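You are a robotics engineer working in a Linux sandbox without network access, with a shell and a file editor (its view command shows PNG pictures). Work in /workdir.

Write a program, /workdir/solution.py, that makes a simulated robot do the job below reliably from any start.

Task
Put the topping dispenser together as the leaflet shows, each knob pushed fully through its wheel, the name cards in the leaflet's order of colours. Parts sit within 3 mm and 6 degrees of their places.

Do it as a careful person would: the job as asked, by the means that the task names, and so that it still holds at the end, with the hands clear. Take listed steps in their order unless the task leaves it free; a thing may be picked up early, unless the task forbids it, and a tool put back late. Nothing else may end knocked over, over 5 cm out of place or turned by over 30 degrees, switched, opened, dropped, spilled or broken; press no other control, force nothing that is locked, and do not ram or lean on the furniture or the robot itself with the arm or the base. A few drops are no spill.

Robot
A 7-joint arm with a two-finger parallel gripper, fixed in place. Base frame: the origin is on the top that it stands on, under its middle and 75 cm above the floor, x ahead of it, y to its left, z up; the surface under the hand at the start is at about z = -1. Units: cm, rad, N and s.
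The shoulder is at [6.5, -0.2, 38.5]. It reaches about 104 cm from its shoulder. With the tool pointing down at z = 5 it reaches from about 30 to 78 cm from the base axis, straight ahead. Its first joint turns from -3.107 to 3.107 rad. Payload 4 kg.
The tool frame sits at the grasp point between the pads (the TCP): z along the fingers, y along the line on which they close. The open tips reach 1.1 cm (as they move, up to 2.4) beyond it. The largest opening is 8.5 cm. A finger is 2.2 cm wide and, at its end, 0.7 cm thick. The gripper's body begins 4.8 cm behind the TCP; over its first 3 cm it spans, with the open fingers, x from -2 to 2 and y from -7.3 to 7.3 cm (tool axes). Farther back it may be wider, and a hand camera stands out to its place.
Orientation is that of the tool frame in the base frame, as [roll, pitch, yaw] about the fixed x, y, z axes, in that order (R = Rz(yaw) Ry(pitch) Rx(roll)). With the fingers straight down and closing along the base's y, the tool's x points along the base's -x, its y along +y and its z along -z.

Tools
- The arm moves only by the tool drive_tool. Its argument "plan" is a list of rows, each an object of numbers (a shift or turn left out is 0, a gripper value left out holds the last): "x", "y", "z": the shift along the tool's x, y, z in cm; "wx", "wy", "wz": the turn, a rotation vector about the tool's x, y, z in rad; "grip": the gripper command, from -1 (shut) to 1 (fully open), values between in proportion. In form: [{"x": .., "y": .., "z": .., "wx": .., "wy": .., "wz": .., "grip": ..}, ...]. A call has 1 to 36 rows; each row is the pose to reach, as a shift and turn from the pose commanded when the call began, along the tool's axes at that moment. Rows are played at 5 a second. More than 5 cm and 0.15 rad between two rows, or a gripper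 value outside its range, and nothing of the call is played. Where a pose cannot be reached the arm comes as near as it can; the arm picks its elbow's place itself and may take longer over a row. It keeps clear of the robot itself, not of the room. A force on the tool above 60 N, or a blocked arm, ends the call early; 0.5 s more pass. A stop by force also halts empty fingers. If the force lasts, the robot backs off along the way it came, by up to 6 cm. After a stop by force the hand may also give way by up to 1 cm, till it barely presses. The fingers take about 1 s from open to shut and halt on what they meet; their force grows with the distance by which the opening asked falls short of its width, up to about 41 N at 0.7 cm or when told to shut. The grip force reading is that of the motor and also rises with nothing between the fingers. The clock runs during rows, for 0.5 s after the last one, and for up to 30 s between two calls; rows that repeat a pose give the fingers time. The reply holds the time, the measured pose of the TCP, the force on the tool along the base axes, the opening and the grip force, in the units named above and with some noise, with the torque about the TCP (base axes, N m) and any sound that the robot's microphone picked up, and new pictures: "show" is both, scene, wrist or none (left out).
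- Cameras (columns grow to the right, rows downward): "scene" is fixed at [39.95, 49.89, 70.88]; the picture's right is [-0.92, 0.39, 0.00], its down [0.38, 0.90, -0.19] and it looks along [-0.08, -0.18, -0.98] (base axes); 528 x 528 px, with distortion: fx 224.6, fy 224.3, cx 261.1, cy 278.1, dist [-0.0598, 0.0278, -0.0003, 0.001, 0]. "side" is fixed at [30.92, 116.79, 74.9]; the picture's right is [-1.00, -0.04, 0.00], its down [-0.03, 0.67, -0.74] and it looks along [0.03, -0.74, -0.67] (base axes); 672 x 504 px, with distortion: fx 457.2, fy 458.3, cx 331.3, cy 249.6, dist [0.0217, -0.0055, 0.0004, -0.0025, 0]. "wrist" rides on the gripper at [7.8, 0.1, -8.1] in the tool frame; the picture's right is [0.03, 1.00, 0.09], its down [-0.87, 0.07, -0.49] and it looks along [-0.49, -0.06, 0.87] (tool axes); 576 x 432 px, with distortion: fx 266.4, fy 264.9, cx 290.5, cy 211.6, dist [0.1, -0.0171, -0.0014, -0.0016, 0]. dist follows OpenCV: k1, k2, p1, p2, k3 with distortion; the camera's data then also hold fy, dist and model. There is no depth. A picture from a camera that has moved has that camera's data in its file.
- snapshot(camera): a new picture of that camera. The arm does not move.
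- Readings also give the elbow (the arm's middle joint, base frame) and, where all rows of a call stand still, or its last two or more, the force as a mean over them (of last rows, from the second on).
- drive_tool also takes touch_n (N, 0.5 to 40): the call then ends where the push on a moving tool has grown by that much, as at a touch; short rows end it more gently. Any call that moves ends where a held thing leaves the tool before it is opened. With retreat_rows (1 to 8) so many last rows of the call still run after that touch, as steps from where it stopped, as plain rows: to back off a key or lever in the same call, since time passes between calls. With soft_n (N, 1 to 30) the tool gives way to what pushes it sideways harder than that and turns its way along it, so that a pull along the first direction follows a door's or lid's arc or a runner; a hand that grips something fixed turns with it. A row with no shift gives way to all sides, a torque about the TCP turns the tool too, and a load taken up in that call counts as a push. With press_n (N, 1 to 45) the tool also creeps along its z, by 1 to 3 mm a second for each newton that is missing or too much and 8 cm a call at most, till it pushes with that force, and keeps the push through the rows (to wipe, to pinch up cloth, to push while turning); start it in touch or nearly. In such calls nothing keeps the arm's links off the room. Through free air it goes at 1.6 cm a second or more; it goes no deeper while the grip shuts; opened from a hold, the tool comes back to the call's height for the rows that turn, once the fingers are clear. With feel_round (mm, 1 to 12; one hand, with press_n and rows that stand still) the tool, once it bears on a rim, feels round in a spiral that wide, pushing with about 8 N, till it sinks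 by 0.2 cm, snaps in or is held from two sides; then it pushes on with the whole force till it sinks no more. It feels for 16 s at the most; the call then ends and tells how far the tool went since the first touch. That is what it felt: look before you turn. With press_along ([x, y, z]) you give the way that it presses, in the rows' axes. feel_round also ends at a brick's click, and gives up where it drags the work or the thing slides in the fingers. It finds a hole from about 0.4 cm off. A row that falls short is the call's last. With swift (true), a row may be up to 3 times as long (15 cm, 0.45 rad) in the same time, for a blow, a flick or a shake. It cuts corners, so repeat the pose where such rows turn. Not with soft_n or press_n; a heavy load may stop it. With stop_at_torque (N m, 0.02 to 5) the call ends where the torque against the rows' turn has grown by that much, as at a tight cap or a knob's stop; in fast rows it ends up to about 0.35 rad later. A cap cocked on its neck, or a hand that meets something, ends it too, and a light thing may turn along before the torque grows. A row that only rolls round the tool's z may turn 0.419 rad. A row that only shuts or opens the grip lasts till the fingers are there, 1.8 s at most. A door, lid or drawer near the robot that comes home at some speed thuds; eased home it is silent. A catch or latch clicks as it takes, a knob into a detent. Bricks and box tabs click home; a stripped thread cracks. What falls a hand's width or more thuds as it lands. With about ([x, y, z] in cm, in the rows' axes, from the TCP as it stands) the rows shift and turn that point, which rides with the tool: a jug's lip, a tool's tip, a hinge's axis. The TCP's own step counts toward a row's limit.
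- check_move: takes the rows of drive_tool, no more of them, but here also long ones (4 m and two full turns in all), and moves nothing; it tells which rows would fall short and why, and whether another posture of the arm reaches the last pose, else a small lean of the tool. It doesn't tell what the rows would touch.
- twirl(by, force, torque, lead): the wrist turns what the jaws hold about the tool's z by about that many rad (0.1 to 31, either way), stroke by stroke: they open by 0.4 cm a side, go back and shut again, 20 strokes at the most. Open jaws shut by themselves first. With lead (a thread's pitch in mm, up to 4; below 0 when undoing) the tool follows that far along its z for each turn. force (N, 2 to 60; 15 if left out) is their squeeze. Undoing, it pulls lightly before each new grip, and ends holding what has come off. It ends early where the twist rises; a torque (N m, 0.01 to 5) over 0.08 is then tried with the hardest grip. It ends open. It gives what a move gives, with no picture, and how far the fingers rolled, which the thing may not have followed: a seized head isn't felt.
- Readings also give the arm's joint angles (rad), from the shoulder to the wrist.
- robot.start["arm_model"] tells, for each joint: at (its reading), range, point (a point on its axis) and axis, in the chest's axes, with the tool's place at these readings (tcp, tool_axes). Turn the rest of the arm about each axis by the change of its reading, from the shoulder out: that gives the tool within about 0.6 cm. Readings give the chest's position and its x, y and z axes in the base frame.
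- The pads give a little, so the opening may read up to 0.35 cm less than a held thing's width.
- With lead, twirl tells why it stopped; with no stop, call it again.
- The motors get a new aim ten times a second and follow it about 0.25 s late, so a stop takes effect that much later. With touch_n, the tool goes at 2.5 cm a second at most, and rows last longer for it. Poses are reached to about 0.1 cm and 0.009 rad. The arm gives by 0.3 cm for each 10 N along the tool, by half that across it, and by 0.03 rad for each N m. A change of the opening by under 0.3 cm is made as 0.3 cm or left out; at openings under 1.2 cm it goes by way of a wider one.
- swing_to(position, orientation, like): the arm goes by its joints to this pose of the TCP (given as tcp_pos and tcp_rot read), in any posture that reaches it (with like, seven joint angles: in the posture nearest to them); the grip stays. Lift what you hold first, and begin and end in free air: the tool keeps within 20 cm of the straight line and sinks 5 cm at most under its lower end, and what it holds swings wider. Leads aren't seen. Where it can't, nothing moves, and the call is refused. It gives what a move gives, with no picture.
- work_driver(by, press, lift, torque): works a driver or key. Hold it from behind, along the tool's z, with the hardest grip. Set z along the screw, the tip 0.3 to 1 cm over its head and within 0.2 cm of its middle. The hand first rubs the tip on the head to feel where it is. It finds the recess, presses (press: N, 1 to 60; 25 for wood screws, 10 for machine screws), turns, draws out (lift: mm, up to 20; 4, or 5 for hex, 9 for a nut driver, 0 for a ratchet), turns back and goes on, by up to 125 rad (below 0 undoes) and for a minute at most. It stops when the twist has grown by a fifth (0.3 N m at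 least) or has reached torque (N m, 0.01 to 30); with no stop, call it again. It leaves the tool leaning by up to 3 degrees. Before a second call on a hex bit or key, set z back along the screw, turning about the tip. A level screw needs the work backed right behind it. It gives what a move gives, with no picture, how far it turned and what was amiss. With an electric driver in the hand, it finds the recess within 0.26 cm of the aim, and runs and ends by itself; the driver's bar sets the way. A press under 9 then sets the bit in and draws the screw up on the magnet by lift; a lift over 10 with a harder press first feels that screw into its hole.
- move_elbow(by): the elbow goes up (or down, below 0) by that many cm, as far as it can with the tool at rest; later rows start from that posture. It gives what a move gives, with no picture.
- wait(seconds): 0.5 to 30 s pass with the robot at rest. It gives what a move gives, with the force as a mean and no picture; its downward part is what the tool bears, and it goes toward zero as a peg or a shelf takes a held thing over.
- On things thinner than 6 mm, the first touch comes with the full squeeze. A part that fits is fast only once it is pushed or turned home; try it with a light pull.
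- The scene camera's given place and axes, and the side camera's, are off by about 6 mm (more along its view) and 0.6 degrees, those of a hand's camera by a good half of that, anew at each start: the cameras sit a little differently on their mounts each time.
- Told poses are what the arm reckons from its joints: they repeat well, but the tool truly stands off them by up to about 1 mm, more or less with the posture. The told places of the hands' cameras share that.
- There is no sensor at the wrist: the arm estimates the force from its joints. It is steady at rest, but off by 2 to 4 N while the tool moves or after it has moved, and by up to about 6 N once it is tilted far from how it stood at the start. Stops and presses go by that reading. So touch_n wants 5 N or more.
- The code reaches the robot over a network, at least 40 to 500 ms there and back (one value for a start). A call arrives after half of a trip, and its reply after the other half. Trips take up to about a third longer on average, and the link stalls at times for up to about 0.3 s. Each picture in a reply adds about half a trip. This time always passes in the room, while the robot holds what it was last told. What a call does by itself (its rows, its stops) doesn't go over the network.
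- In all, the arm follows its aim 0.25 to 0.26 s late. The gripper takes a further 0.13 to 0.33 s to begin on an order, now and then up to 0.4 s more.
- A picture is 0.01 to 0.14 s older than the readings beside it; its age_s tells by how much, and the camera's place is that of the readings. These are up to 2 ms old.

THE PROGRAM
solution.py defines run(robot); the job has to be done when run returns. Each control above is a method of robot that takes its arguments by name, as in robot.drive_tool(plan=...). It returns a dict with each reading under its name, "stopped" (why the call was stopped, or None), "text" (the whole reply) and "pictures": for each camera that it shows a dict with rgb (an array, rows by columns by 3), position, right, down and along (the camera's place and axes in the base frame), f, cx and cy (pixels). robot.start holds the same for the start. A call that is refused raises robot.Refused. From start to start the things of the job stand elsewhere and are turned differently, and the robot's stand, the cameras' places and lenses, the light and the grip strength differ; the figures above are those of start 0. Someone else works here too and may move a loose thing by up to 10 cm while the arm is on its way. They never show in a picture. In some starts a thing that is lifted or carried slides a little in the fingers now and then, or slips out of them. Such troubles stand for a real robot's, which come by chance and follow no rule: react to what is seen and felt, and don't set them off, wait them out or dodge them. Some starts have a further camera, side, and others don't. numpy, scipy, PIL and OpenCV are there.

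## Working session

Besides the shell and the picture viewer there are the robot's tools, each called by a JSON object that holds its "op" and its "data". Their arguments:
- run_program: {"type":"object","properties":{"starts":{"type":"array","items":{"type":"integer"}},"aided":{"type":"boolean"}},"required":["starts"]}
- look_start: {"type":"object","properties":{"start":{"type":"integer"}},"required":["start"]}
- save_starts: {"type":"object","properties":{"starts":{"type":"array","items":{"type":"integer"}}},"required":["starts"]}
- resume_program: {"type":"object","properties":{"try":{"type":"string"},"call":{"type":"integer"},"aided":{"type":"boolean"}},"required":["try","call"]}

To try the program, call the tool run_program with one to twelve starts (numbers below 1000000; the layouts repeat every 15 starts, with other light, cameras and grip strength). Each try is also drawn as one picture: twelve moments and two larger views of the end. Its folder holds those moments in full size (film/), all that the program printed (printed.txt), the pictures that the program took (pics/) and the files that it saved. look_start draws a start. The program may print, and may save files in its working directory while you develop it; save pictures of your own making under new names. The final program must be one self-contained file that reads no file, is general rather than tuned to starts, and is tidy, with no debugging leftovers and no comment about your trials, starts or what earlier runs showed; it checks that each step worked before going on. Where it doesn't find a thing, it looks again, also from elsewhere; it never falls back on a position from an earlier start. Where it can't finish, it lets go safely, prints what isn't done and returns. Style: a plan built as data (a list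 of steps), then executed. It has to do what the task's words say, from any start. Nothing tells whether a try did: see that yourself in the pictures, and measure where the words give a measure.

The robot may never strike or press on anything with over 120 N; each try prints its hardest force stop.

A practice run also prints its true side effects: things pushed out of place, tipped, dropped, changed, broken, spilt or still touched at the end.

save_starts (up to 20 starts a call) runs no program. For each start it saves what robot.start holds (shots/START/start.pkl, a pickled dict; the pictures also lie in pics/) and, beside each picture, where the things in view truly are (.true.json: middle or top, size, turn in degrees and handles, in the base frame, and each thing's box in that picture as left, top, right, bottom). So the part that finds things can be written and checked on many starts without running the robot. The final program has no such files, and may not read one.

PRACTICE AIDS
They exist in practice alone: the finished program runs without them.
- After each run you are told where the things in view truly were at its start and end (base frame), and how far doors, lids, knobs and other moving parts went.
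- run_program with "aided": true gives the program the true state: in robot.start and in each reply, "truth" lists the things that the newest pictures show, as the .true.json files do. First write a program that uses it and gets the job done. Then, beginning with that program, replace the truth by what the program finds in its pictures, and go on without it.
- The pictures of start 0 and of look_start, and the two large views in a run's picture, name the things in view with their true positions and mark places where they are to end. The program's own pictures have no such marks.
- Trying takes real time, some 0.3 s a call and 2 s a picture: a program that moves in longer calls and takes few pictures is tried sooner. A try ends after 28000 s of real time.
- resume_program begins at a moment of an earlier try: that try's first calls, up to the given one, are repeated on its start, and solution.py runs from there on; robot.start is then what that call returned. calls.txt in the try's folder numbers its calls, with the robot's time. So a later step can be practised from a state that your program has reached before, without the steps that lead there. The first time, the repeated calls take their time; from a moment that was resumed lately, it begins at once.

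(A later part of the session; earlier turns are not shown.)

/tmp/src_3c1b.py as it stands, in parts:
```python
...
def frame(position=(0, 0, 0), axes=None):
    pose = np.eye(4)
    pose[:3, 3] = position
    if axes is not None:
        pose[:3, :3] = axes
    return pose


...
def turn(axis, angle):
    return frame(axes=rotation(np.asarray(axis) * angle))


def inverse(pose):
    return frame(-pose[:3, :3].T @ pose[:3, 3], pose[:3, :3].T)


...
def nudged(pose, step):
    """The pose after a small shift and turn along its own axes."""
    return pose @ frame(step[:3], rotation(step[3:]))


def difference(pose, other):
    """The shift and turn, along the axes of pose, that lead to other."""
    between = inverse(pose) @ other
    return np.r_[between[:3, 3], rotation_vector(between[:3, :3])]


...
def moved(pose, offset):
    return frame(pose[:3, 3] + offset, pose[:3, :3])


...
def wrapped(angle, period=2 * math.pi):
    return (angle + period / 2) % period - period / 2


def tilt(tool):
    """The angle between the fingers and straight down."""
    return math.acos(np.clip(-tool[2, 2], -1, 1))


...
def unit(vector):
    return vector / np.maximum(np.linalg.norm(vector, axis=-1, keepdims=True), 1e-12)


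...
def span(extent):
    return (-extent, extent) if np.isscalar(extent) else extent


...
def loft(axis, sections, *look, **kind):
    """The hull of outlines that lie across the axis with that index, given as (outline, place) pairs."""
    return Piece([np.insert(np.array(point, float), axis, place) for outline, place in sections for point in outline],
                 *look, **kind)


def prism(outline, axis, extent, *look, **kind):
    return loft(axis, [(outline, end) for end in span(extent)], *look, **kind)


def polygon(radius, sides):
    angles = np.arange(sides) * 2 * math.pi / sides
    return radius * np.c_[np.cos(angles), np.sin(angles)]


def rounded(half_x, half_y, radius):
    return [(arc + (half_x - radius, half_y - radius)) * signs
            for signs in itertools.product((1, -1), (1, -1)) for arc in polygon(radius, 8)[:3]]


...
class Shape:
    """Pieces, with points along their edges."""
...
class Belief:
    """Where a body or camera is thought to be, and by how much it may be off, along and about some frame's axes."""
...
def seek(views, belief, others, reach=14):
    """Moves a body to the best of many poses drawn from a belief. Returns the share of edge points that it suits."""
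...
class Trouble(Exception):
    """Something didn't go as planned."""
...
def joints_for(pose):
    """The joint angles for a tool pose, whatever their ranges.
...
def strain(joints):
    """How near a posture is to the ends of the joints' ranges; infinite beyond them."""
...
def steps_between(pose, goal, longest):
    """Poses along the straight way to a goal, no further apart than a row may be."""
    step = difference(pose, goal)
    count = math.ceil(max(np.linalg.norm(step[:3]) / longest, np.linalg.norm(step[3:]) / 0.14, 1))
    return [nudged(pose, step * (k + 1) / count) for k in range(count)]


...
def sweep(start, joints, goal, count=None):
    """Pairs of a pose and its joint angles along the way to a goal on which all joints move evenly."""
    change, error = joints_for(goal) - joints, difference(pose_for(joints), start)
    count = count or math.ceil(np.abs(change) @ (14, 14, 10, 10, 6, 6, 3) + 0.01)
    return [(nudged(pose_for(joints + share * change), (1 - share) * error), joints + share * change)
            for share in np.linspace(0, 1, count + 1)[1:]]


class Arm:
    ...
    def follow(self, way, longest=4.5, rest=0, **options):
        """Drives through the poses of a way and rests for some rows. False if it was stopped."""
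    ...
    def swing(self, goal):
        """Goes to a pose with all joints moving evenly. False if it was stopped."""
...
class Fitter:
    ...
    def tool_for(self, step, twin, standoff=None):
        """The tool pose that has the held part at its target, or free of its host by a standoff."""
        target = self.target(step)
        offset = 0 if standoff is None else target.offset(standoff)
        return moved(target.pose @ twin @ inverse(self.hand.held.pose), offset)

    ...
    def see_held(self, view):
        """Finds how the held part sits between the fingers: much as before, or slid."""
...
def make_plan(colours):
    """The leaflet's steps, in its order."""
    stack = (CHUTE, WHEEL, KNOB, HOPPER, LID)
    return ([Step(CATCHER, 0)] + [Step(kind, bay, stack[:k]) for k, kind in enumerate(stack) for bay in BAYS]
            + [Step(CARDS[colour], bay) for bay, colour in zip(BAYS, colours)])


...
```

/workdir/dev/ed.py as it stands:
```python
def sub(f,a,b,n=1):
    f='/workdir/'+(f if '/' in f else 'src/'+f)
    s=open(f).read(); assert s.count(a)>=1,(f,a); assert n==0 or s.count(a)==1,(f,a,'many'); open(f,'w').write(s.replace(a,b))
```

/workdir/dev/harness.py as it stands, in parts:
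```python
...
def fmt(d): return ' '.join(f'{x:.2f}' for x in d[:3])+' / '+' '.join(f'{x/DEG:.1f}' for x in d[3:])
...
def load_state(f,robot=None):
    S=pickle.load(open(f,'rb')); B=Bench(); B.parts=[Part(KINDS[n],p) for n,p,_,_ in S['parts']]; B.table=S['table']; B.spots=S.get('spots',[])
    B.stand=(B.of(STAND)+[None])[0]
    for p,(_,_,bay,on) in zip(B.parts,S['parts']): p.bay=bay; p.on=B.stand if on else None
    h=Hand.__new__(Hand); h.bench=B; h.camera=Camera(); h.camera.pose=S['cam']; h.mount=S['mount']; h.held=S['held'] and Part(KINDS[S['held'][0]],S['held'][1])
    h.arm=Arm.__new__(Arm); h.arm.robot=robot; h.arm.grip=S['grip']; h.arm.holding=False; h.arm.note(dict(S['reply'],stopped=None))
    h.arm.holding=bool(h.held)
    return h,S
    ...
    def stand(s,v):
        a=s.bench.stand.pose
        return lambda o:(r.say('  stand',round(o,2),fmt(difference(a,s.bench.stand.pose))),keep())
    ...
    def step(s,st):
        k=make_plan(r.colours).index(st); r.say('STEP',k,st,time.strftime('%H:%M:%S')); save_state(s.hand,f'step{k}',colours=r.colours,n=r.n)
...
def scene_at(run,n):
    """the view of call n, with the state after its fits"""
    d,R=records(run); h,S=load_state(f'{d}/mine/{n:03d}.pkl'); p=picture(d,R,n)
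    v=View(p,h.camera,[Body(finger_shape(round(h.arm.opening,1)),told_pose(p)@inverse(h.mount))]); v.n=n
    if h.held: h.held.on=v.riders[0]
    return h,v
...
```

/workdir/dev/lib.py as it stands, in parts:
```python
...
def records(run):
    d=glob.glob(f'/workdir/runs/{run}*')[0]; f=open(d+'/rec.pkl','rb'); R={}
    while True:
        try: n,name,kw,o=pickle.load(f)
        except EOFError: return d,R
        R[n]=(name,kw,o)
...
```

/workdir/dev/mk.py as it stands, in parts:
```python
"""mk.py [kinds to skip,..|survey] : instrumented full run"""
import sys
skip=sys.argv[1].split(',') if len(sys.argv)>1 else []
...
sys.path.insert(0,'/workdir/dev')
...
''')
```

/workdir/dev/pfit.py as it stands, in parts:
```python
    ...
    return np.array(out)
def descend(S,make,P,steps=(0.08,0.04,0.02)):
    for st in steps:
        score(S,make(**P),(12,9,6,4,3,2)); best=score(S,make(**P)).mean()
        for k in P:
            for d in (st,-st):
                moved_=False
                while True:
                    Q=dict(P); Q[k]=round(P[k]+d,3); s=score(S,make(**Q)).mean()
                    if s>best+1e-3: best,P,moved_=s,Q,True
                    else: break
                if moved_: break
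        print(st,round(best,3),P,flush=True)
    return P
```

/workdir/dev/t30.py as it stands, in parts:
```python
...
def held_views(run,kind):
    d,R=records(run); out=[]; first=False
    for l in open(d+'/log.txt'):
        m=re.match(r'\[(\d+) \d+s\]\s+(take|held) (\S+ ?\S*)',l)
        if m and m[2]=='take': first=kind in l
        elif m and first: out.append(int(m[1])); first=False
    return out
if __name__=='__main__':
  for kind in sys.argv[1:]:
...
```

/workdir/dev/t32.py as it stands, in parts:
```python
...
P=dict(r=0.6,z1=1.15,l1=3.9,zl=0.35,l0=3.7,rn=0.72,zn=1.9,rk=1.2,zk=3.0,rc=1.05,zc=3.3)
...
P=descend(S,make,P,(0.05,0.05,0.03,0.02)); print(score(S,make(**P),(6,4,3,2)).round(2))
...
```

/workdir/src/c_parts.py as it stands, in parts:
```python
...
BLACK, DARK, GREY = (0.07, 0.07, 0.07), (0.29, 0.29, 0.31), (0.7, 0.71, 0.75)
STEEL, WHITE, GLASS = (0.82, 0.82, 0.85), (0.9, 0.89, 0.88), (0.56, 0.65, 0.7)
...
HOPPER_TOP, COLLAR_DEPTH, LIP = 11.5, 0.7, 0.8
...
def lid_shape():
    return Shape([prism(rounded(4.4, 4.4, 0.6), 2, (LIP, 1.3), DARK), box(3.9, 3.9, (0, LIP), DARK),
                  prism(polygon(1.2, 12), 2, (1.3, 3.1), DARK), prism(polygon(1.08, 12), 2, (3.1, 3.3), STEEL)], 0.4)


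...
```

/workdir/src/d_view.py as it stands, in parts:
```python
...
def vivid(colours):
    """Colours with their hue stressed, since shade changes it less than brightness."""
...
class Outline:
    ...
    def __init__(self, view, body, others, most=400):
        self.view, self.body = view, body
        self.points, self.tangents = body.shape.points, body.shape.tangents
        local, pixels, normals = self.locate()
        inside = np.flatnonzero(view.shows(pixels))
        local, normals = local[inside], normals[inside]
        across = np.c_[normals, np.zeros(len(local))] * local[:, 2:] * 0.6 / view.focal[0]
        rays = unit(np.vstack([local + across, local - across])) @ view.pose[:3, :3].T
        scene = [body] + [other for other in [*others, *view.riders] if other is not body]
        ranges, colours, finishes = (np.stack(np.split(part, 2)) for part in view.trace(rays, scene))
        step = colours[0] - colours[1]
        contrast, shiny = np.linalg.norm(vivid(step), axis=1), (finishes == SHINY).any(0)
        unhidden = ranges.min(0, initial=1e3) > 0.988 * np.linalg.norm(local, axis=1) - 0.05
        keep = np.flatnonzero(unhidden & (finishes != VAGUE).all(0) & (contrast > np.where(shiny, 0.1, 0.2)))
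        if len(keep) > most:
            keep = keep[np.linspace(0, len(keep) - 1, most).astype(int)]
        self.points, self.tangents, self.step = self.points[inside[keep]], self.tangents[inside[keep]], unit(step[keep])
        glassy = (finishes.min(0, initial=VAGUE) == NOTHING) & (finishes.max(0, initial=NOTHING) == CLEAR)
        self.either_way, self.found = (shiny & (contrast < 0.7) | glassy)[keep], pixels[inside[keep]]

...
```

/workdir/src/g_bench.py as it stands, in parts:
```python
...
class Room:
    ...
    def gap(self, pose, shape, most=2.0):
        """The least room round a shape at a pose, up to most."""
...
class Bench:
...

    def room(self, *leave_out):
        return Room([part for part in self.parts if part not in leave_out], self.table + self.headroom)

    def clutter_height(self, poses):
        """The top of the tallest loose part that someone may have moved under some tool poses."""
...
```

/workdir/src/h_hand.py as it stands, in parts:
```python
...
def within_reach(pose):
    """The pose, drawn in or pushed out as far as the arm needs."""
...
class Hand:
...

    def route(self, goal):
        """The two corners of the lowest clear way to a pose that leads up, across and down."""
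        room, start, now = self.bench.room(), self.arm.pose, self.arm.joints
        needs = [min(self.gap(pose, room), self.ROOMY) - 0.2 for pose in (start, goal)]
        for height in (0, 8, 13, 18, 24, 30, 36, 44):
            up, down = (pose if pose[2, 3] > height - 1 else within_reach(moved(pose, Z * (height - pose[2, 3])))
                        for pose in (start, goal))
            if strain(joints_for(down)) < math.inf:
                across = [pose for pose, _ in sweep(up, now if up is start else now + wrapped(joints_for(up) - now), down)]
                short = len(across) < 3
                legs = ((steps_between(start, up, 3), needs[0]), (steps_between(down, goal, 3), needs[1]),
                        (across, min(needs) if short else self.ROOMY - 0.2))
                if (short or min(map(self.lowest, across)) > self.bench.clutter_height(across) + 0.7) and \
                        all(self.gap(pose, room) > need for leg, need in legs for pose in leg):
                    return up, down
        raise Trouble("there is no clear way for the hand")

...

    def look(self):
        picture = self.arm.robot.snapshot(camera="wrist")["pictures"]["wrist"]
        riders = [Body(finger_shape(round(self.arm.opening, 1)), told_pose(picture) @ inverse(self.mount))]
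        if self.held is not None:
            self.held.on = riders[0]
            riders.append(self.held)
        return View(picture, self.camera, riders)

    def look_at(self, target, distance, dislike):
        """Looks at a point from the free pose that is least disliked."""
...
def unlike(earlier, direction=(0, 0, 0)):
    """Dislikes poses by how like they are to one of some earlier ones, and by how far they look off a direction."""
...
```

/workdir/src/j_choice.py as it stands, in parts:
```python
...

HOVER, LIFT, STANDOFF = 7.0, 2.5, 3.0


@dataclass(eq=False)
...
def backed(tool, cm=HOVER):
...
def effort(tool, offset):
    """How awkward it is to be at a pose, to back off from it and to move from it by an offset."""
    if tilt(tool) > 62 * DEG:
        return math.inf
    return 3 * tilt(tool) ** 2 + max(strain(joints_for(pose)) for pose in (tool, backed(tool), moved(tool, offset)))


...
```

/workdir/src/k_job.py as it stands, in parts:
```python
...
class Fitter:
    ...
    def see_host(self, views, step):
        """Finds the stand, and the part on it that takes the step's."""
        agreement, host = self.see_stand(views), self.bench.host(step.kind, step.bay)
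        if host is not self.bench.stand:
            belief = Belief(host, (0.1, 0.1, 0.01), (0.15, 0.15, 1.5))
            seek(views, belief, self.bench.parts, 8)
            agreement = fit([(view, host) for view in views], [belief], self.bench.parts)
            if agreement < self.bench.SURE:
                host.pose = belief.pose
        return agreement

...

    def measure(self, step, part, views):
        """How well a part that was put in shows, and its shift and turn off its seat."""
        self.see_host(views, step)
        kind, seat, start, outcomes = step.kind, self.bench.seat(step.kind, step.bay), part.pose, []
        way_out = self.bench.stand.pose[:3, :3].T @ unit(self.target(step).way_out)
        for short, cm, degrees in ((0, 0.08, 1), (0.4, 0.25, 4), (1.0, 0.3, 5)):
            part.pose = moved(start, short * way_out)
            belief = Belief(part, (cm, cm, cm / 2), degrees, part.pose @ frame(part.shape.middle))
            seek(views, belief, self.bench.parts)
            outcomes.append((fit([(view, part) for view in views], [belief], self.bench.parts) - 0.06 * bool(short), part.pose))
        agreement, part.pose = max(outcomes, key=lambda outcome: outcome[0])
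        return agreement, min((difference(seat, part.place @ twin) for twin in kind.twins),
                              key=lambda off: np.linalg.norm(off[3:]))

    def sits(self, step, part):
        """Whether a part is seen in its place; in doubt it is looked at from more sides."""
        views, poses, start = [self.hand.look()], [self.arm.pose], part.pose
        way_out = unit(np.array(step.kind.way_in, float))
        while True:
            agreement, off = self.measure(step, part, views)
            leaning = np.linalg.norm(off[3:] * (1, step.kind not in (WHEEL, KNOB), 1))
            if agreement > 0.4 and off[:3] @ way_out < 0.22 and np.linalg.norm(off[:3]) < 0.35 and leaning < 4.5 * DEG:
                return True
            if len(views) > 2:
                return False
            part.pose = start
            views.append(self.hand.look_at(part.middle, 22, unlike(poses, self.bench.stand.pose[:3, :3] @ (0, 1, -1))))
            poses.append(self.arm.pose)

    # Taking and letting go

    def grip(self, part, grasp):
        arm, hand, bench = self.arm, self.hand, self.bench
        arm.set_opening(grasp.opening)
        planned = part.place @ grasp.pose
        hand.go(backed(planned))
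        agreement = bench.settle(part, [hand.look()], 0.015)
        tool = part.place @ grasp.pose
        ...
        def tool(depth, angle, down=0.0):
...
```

View /workdir/v/a.png

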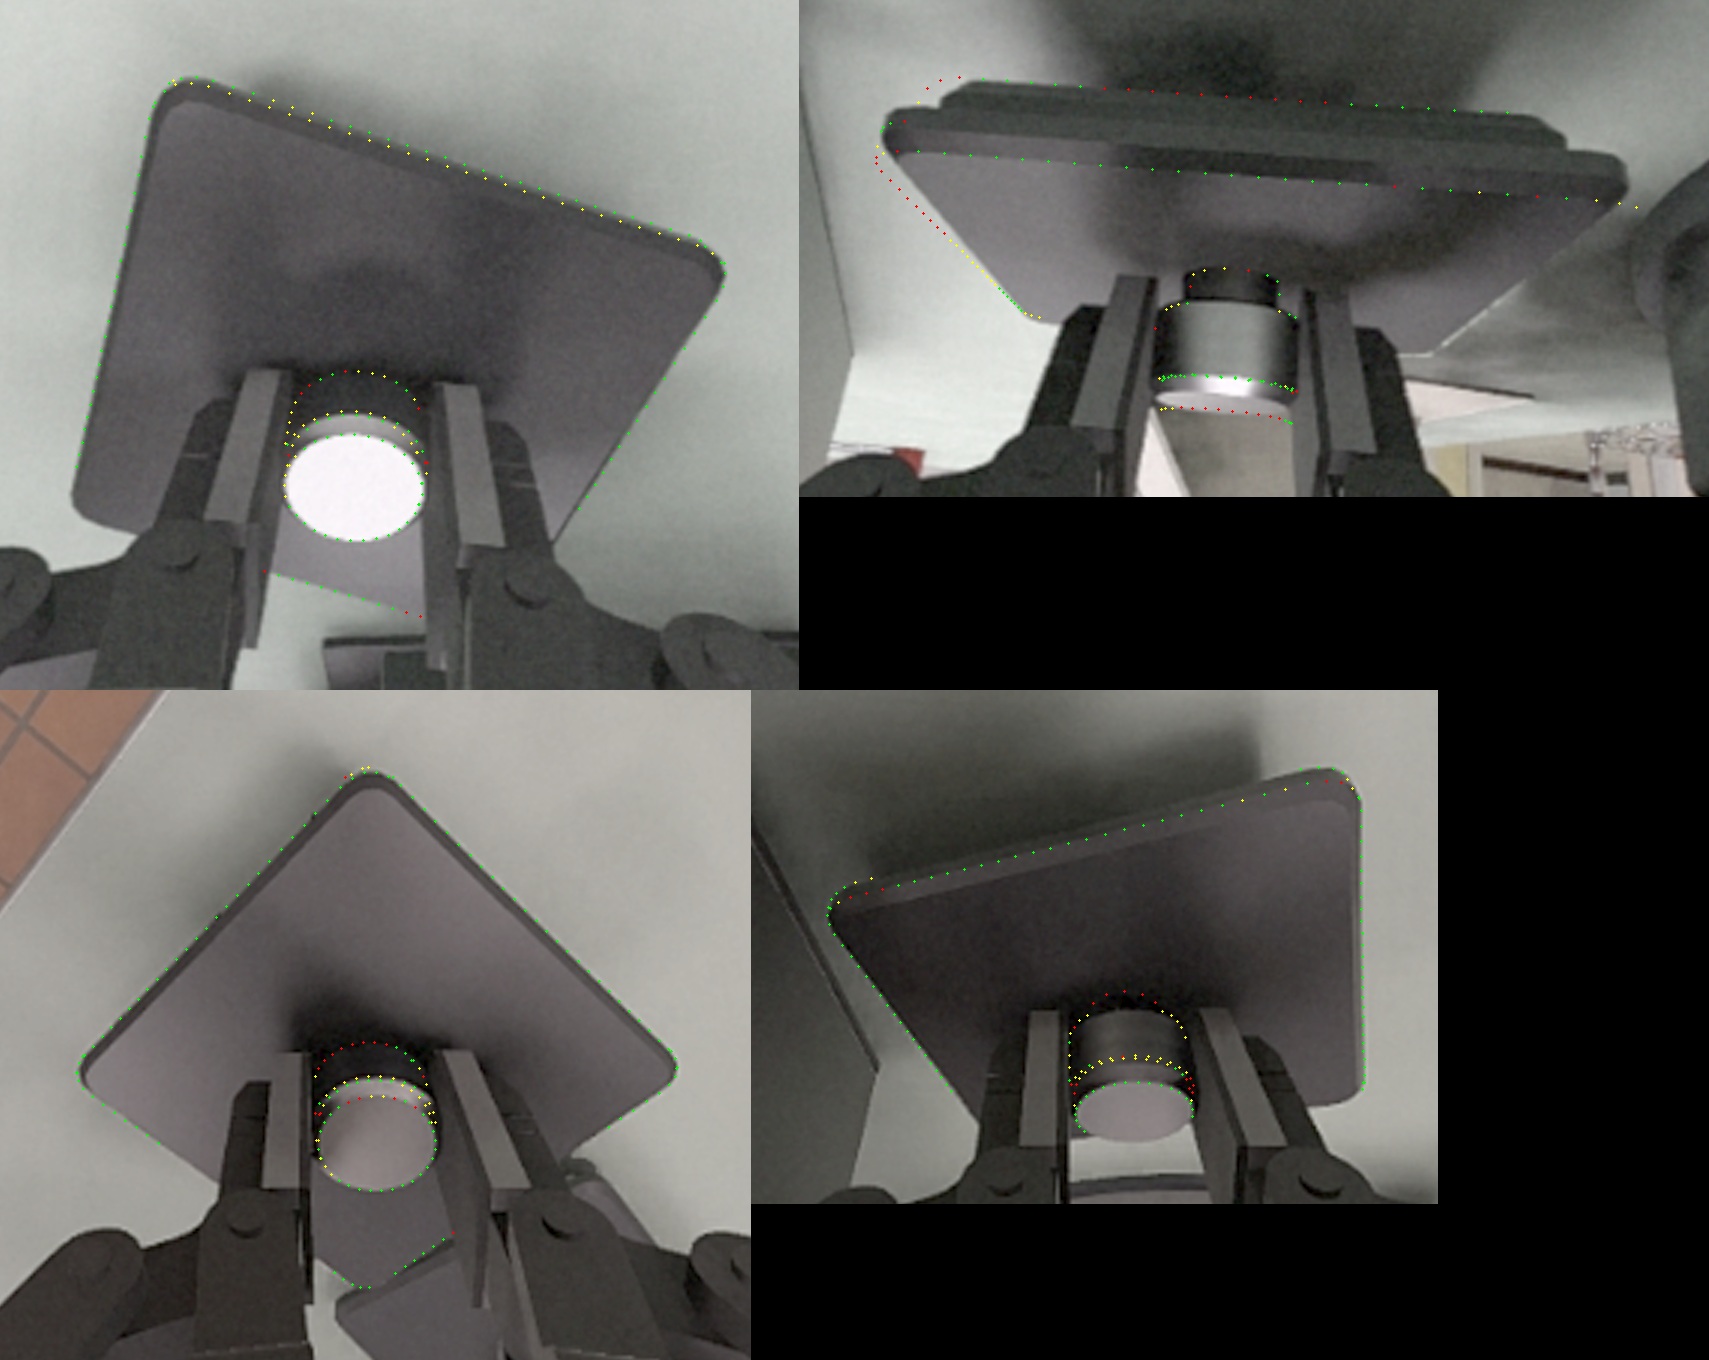

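```bash
cd /workdir/dev && python - <<'E'
import re
s=open('pfit.py').read()
s=s.replace("def descend(S,make,P,steps=(0.08,0.04,0.02)):","def descend(S,make,P,steps=(0.08,0.04,0.02),bound=0.13):\n    P0=dict(P)")
s=s.replace("Q=dict(P); Q[k]=round(P[k]+d,3); s=score","Q=dict(P); Q[k]=round(P[k]+d,3)\n                    if abs(Q[k]-P0[k])>bound: break\n                    s=score")
open('pfit.py','w').write(s)
E
sed -i 's/z1=1.15/z1=1.2/' t32.py; python t32.py 2>&1 | tail -18
```

```text
0.05 0.928 {'r': 0.6, 'z1': 1.1, 'l1': 3.9, 'zl': 0.35, 'l0': 3.8, 'rn': 0.77, 'zn': 1.9, 'rk': 1.15, 'zk': 2.9, 'rc': 1.0, 'zc': 3.3}
0.05 0.937 {'r': 0.55, 'z1': 1.1, 'l1': 3.9, 'zl': 0.35, 'l0': 3.8, 'rn': 0.77, 'zn': 1.85, 'rk': 1.15, 'zk': 2.9, 'rc': 1.0, 'zc': 3.3}
0.03 1.002 {'r': 0.58, 'z1': 1.07, 'l1': 3.9, 'zl': 0.35, 'l0': 3.83, 'rn': 0.77, 'zn': 1.79, 'rk': 1.12, 'zk': 2.9, 'rc': 1.0, 'zc': 3.3}
0.02 1.007 {'r': 0.58, 'z1': 1.07, 'l1': 3.9, 'zl': 0.35, 'l0': 3.83, 'rn': 0.77, 'zn': 1.79, 'rk': 1.12, 'zk': 2.88, 'rc': 1.02, 'zc': 3.3}
[1.3  0.89 1.35 0.84 0.59 0.57 1.5  0.9  1.39 0.96 1.14 0.61]
030_start0 269 -0.00 0.03 0.15 / -0.0 -0.0 0.0
030_start0 273 0.02 0.04 0.21 / -0.9 0.1 -0.0
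030_start0 287 -0.02 0.01 0.11 / -0.1 -0.1 0.0
030_start0 291 0.01 -0.01 0.10 / -0.2 -1.7 0.0
030_start0 306 0.09 0.65 -0.03 / -0.1 0.0 -0.3
030_start0 310 -0.09 0.38 0.18 / 1.3 0.1 -0.2
030_start1 238 -0.04 0.02 0.09 / 0.0 0.1 -0.1
030_start1 242 -0.06 0.02 0.07 / 0.6 1.1 -0.1
030_start1 259 -0.09 -0.01 0.20 / 0.0 -0.1 -0.2
030_start1 263 -0.03 0.00 0.18 / 0.2 -1.1 -0.3
030_start1 277 0.04 -0.01 0.21 / 0.0 0.1 0.3
030_start1 281 0.02 -0.01 0.16 / -0.2 -0.7 0.2
```

```bash
cd /workdir/dev && cp -r ../src /tmp/src_bak2 && python - <<'E'
from ed import sub
sub('c_parts.py','''    return Shape([prism(rounded(4.4, 4.4, 0.6), 2, (LIP, 1.3), DARK), box(3.9, 3.9, (0, LIP), DARK),
                  prism(polygon(1.2, 12), 2, (1.3, 3.1), DARK), prism(polygon(1.08, 12), 2, (3.1, 3.3), STEEL)], 0.4)
''','''    lip = [(itertools.product(span(half), span(half)), z) for half, z in ((3.75, 0), (3.9, 0.35), (3.9, 0.87))]
    return Shape([prism(rounded(4.4, 4.4, 0.57), 2, (0.87, 1.25), (0.36, 0.36, 0.38), SHINY), loft(2, lip, DARK),
                  prism(polygon(0.75, 8), 2, (1.25, 1.9), DARK), prism(polygon(1.15, 12), 2, (1.9, 3.02), DARK),
                  prism(polygon(1.03, 16), 2, (3.02, 3.44), STEEL, SHINY)], 0.3)
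''')
sub('d_view.py','''        contrast, shiny = np.linalg.norm(vivid(step), axis=1), (finishes == SHINY).any(0)
        unhidden = ranges.min(0, initial=1e3) > 0.988 * np.linalg.norm(local, axis=1) - 0.05
        keep = np.flatnonzero(unhidden & (finishes != VAGUE).all(0) & (contrast > np.where(shiny, 0.1, 0.2)))
''','''        contrast, shiny = np.linalg.norm(vivid(step), axis=1), (finishes == SHINY).any(0)
        behind, vague = ranges - 0.988 * np.linalg.norm(local, axis=1), finishes == VAGUE
        keep = np.flatnonzero((behind > np.where(vague, 3, -0.05)).all(0) & (contrast > np.where(shiny, 0.1, 0.2)))
''')
sub('d_view.py','''(shiny & (contrast < 0.7) | glassy)[keep]''','''(shiny & (contrast < 0.7) | glassy | vague.any(0))[keep]''')
E
cat > t33.py <<'E'
from t30 import *
# replays the held fits of runs, starting from the grasp as recorded before each first look
def replay(run,kind):
    d,R=records(run); pose=None
    for l in open(d+'/log.txt'):
        m=re.match(r'\[(\d+) \d+s\]\s+(take|held) (.*)',l)
        if not m: continue
        if m[2]=='take': on=kind in l; pose=None
        elif on:
            n=int(m[1]); h,v=scene_at(run,n); p=h.held; v.riders.append(p)
            if pose is None:
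                x=np.array([float(a) for a in m[3].replace('/','').split()[1:]]); x[3:]*=DEG
                pose=inverse(nudged(inverse(p.pose),x)); print(run,p.kind.name)
            p.pose=pose; a=Fitter(h).see_held(v)
            print('  ',n,'was',m[3].replace('0.','.'),'now',round(a,2),fmt(difference(inverse(p.pose),inverse(pose))).replace('0.','.')); pose=p.pose
if __name__=='__main__':
  for run in sys.argv[2:]: replay(run,sys.argv[1])
E
python t33.py lid 030_start0 030_start1
```

```text
030_start0 lid
   273 was .52 -.02 .03 .09 / -.3 .7 .0 now 0.69 .07 .03 .01 / -.3 .0 .1
   276 was .55 -.01 .01 .00 / -.0 .3 -.1 now 0.74 .01 .01 .01 / -.0 -.4 -.0
   278 was .59 .02 .00 .00 / -.0 -.4 -.0 now 0.74 -.02 .00 .01 / .0 .4 -.0
030_start0 lid
   291 was .5 -.04 .03 .00 / -.1 1.2 .1 now 0.61 .07 .04 .01 / .2 -.3 .0
   294 was .54 .01 .01 .00 / -.1 .1 .1 now 0.67 -.01 .02 .01 / .2 .2 -.0
   296 was .59 .00 .01 .00 / .0 -.0 .0 now 0.71 -.00 .01 .01 / .2 -.1 -.0
030_start0 lid
   310 was .38 -.18 .01 .00 / .0 3.5 -.1 now 0.43 -.17 .02 .22 / -.0 .3 .1
   314 was .41 .08 -.01 -.01 / .2 -5.3 -.2 now 0.53 -.02 .02 .02 / .1 -.5 -.1
   316 was .49 -.02 .02 -.00 / -.0 -1.1 .1 now 0.57 .00 .01 .00 / .1 .2 -.0
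   318 was .38 -.13 .00 -.03 / .1 -4.5 -.2 now 0.58 .00 .00 .00 / .0 .1 -.0
   323 was .44 .09 -.01 -.24 / .1 -4.2 -.0 now 0.61 .04 .00 .00 / .0 -1.0 -.0
   327 was .43 .36 .00 .23 / .0 -1.3 -.1 now 0.63 .39 -.00 -.00 / -.1 -9.9 -.2
   331 was .44 .24 .00 .01 / .1 -6.4 -.0 now 0.65 .18 .01 .00 / -.0 -5.1 -.0
   335 was .41 -.01 .02 .41 / -.3 5.0 .0 now 0.68 .21 .00 -.00 / .1 -5.9 -.1
030_start1 lid
   242 was .44 -.06 .00 .00 / -.0 1.1 .1 now 0.76 -.02 -.00 .01 / -.1 .4 .1
   245 was .5 -.20 .02 .36 / -.1 -4.5 .1 now 0.75 -.01 -.00 .01 / -.1 -.1 -.0
   247 was .56 -.17 .02 .09 / -.1 3.0 .0 now 0.77 .00 .01 .01 / -.0 -.0 -.0
   249 was .59 -.02 .01 -.00 / .0 .2 .0 now 0.78 .01 -.01 .01 / -.1 -.0 .0
030_start1 lid
   263 was .65 -.03 .01 .00 / .1 .4 .1 now 0.79 .06 .01 -.00 / .0 -.6 .2
   266 was .61 .03 .01 -.00 / .0 -.2 .1 now 0.8 .01 .01 -.00 / .0 -.1 .1
   268 was .64 -.01 .01 -.00 / .1 .1 .0 now 0.77 -.00 .00 -.00 / .1 .0 .0
030_start1 lid
   281 was .47 .03 .00 .00 / -.1 -.9 .1 now 0.64 .00 .00 .00 / -.1 -.2 -.0
   286 was .46 -.12 .00 .00 / -.1 -.0 .0 now 0.71 -.02 .01 .00 / -.0 .0 -.0
   288 was .5 -.02 .00 .00 / -.0 .4 -.0 now 0.68 -.00 .00 .00 / .0 .2 -.0
```

```bash
cd /workdir/dev && python - <<'E'
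from ed import sub
s=open('../src/h_hand.py').read()
a=s.index('    def route(self, goal):'); b=s.index('    def look(self):')
s=s[:a]+'''    def exits(self, pose, height, room):
        """Poses at a height that a clear straight way leads to: upwards, backwards, or slanting."""
        if pose[2, 3] > height - 1:
            yield pose
            return
        need = min(self.gap(pose, room), self.ROOMY) - 0.2
        for direction in (Z, 0.3 * Z - pose[:3, 2], *np.c_[polygon(0.45, 8), np.ones(8)]):
            corner = within_reach(moved(pose, direction / direction[2] * (height - pose[2, 3])))
            if strain(joints_for(corner)) < math.inf and all(self.gap(between, room) > need
                                                             for between in steps_between(pose, corner, 2)):
                yield corner

    def route(self, goal):
        """The two corners of the lowest clear way to a pose that leads up, across and down."""
        room, start, now = self.bench.room(), self.arm.pose, self.arm.joints
        for height in (0, 8, 13, 18, 24, 30, 36, 44):
            for up, down in itertools.product(*(itertools.islice(self.exits(pose, height, room), 1 + 2 * (height > 40))
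                                                for pose in (start, goal))):
                across = [pose for pose, _ in sweep(up, now if up is start else now + wrapped(joints_for(up) - now), down)]
                short = len(across) < 3
                need = min([self.ROOMY] + [self.gap(pose, room) for pose in (start, goal) if short]) - 0.2
                if (short or min(map(self.lowest, across)) > self.bench.clutter_height(across) + 0.7) and \\
                        all(self.gap(pose, room) > need for pose in across):
                    return up, down
        raise Trouble("there is no clear way for the hand")

    def go(self, goal, before_descent=None):
        arm = self.arm
        up, down = self.route(goal)
        while up is not arm.pose and arm.follow([up]):
            up, down = self.route(goal)
        arrived = up is arm.pose and arm.swing(down)
        if arrived and down is not goal:
            if before_descent:
                before_descent()
            arrived = arm.follow([goal], 3, 1)
        if not arrived:
            raise Trouble(f"the arm didn't get there ({arm.stopped or 'out of reach'})")

'''+s[b:]
open('../src/h_hand.py','w').write(s)

sub('g_bench.py','''    def room(self, *leave_out):''','''    def off_seat(self, part):
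        """A fitted part's shift and turn off its seat, and the twin by which it is nearest to it."""
        seat = self.seat(part.kind, part.bay)
        return min(((difference(seat, part.place @ inverse(twin)), twin) for twin in part.kind.twins),
                   key=lambda entry: np.linalg.norm(entry[0][3:]))

    def snug(self, part):
        """Brings the pose of a part that sits in its place within the play that it has there."""
        off, twin = self.off_seat(part)
        play = np.r_[0.11, 0.11, 0.03, np.array([0.25, 0.25, 2]) * DEG]
        part.pose = inverse(self.stand.pose) @ nudged(self.seat(part.kind, part.bay), np.clip(off, -play, play)) @ twin

    def room(self, *leave_out):''')
sub('k_job.py','''        if host is not self.bench.stand:
            belief''','''        if host is not self.bench.stand:
            self.bench.snug(host)
            belief''')
s=open('../src/k_job.py').read()
a=s.index('    def measure(self'); b=s.index('    # Taking and letting go')
s=s[:a]+'''    def measure(self, step, part, views):
        """How well a part that was put in shows, and its shift and turn off its seat."""
        bench, outcomes = self.bench, []
        self.see_host(views, step)
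        seated = inverse(bench.stand.pose) @ bench.seat(step.kind, step.bay) @ bench.off_seat(part)[1]
        start = part.pose if step.kind.twist else seated
        for short, cm, degrees in ((0, 0.08, 1), (0.4, 0.25, 4), (0.9, 0.3, 5)):
            part.pose = moved(start, short * unit(np.array(step.kind.way_in, float)))
            belief = Belief(part, (cm, cm, cm / 2), degrees, part.pose @ frame(part.shape.middle))
            seek(views, belief, bench.parts)
            outcomes.append((fit([(view, part) for view in views], [belief], bench.parts) - 0.04 * bool(short), part.pose))
        agreement, part.pose = max(outcomes, key=lambda outcome: outcome[0])
        return agreement, bench.off_seat(part)[0]

    def sits(self, step, part):
        """Whether a part is seen in its place, from two sides at least."""
        views, poses, start = [self.hand.look()], [self.arm.pose], part.pose
        for side in (0, 1, -1):
            direction = self.bench.stand.pose[:3, :3] @ (side + 0.9 * bool(step.kind.twist and not side), 1, -0.8)
            part.pose = start
            views.append(self.hand.look_at(part.middle, 22, unlike(poses, direction)))
            poses.append(self.arm.pose)
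            agreement, off = self.measure(step, part, views)
            leaning = np.linalg.norm(off[3:] * (1, step.kind not in (WHEEL, KNOB), 1))
            if (agreement > 0.4 and off[:3] @ unit(np.array(step.kind.way_in, float)) < 0.22
                    and np.linalg.norm(off[:3]) < 0.35 and leaning < 4.5 * DEG):
                return True
        return False

'''+s[b:]
open('../src/k_job.py','w').write(s)
sub('j_choice.py','''    return 3 * tilt(tool) ** 2 + max(''','''    grazing = max(math.acos(-tool[2, :3] @ unit(Z - 0.65 * X)) - 50 * DEG, 0)  # of the camera's view of the fingertips
    return 3 * tilt(tool) ** 2 + 6 * grazing ** 2 + max(''')
E
grep -n "twins" ../src/*.py | head -30; sed -n 30,45p ../src/j_choice.py
```

```text
../src/f_kinds.py:52:    twins: list = field(default_factory=lambda: [np.eye(4)])  # turns that leave it as it is
../src/f_kinds.py:81:                   twins=turns(Z, 2), grasps=pinches(-5.45 * Y + 1.15 * Z, Y, 0.3, 2.4, 0.6, [0, -20, 20], turns(Z, 2)),
../src/f_kinds.py:89:                 lying(shape, upright, turn(X, quarter), turn(X, half)), lookalikes=turns(Z, 4)[:2], twins=turns(Z, 2),
../src/f_kinds.py:96:                 twins=both(turns(Z, 2), turns(Y, 6)),
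../src/f_kinds.py:104:                range(0, 360, 12), lying(shape, turn(X, -11 * DEG), upright, turn(X, quarter)), twins=turns(Y, 6),
../src/f_kinds.py:113:                  lying(shape, upright, turn(X, quarter), turn(X, half)), twins=turns(Z, 4), glances=3, margin=0.3,
../src/f_kinds.py:120:               lying(shape, upright, turn(X, half - 24 * DEG)), twins=turns(Z, 4),
../src/f_kinds.py:128:                             lying(shape, upright, turn(X, quarter)), twins=turns(Z, 2), margin=0.1,
../src/g_bench.py:98:        return min(((difference(seat, part.place @ inverse(twin)), twin) for twin in part.kind.twins),
../src/g_bench.py:184:    repeats = [rotation_vector((rest @ twin @ inverse(rest))[:3, :3]) for twin in kind.twins]
../src/j_choice.py:75:                                   for twist in twists)) for twin in self.kind.twins]
../src/k_job.py:195:                for twin in sorted(part.kind.twins, key=lambda twin: tilt(rest @ twin @ inverse(part.pose))):
../src/k_job.py:298:        twin = min(KNOB.twins, key=lambda twin: apart(self.target(step).pose @ twin, knob.place)[1])


def release_opening(width):
    return max(width + 0.7, 1.3)


def effort(tool, offset):
    """How awkward it is to be at a pose, to back off from it and to move from it by an offset."""
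    if tilt(tool) > 62 * DEG:
        return math.inf
    grazing = max(math.acos(-tool[2, :3] @ unit(Z - 0.65 * X)) - 50 * DEG, 0)  # of the camera's view of the fingertips
    return 3 * tilt(tool) ** 2 + 6 * grazing ** 2 + max(strain(joints_for(pose)) for pose in (tool, backed(tool), moved(tool, offset)))


def crowding(tool, offset, opening, room):
    """How near the hand comes to things meanwhile."""
```

```bash
cd /workdir/dev && python - <<'E'
from ed import sub
sub('j_choice.py','''    return 3 * tilt(tool) ** 2 + 6 * grazing ** 2 + max(strain(joints_for(pose)) for pose in (tool, backed(tool), moved(tool, offset)))''',
'''    return (3 * tilt(tool) ** 2 + 6 * grazing ** 2
            + max(strain(joints_for(pose)) for pose in (tool, backed(tool), moved(tool, offset))))''')
sub('j_choice.py','''    grazing = max(math.acos(-tool[2, :3] @ unit(Z - 0.65 * X)) - 50 * DEG, 0)  # of the camera's view of the fingertips''',
'''    grazing = max(tilt(tool @ TO_FINGERTIPS) - 50 * DEG, 0)''')
sub('j_choice.py','''HOVER, LIFT, STANDOFF = 7.0, 2.5, 3.0
''','''HOVER, LIFT, STANDOFF = 7.0, 2.5, 3.0
TO_FINGERTIPS = turn(Y, -33 * DEG)  # from the tool's z to the camera's line of sight to them
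''')
E
cat > t34.py <<'E'
from harness import *
h,S=load_state('/workdir/runs/030_start0/mine/348.pkl'); F=Fitter(h); st=make_plan(['orange','purple','teal'])[16]
for tw in st.kind.twins:
    g=F.tool_for(st,tw,STANDOFF); t=time.time()
    try: print([p[:3,3] for p in h.route(g)],g[:3,3],time.time()-t)
    except Trouble as e: print(e,time.time()-t)
E
python t34.py; cd ..; python dev/mk.py knob
```

```text
[array([22.9 , 56.44, 18.  ]), array([36.897, 19.454, 18.   ])] [35.483 19.172 13.614] 0.09749388694763184
[array([18.363, 58.59 , 36.   ]), array([34.421, 18.908, 36.   ])] [34.421 18.908 13.613] 0.21225810050964355
```

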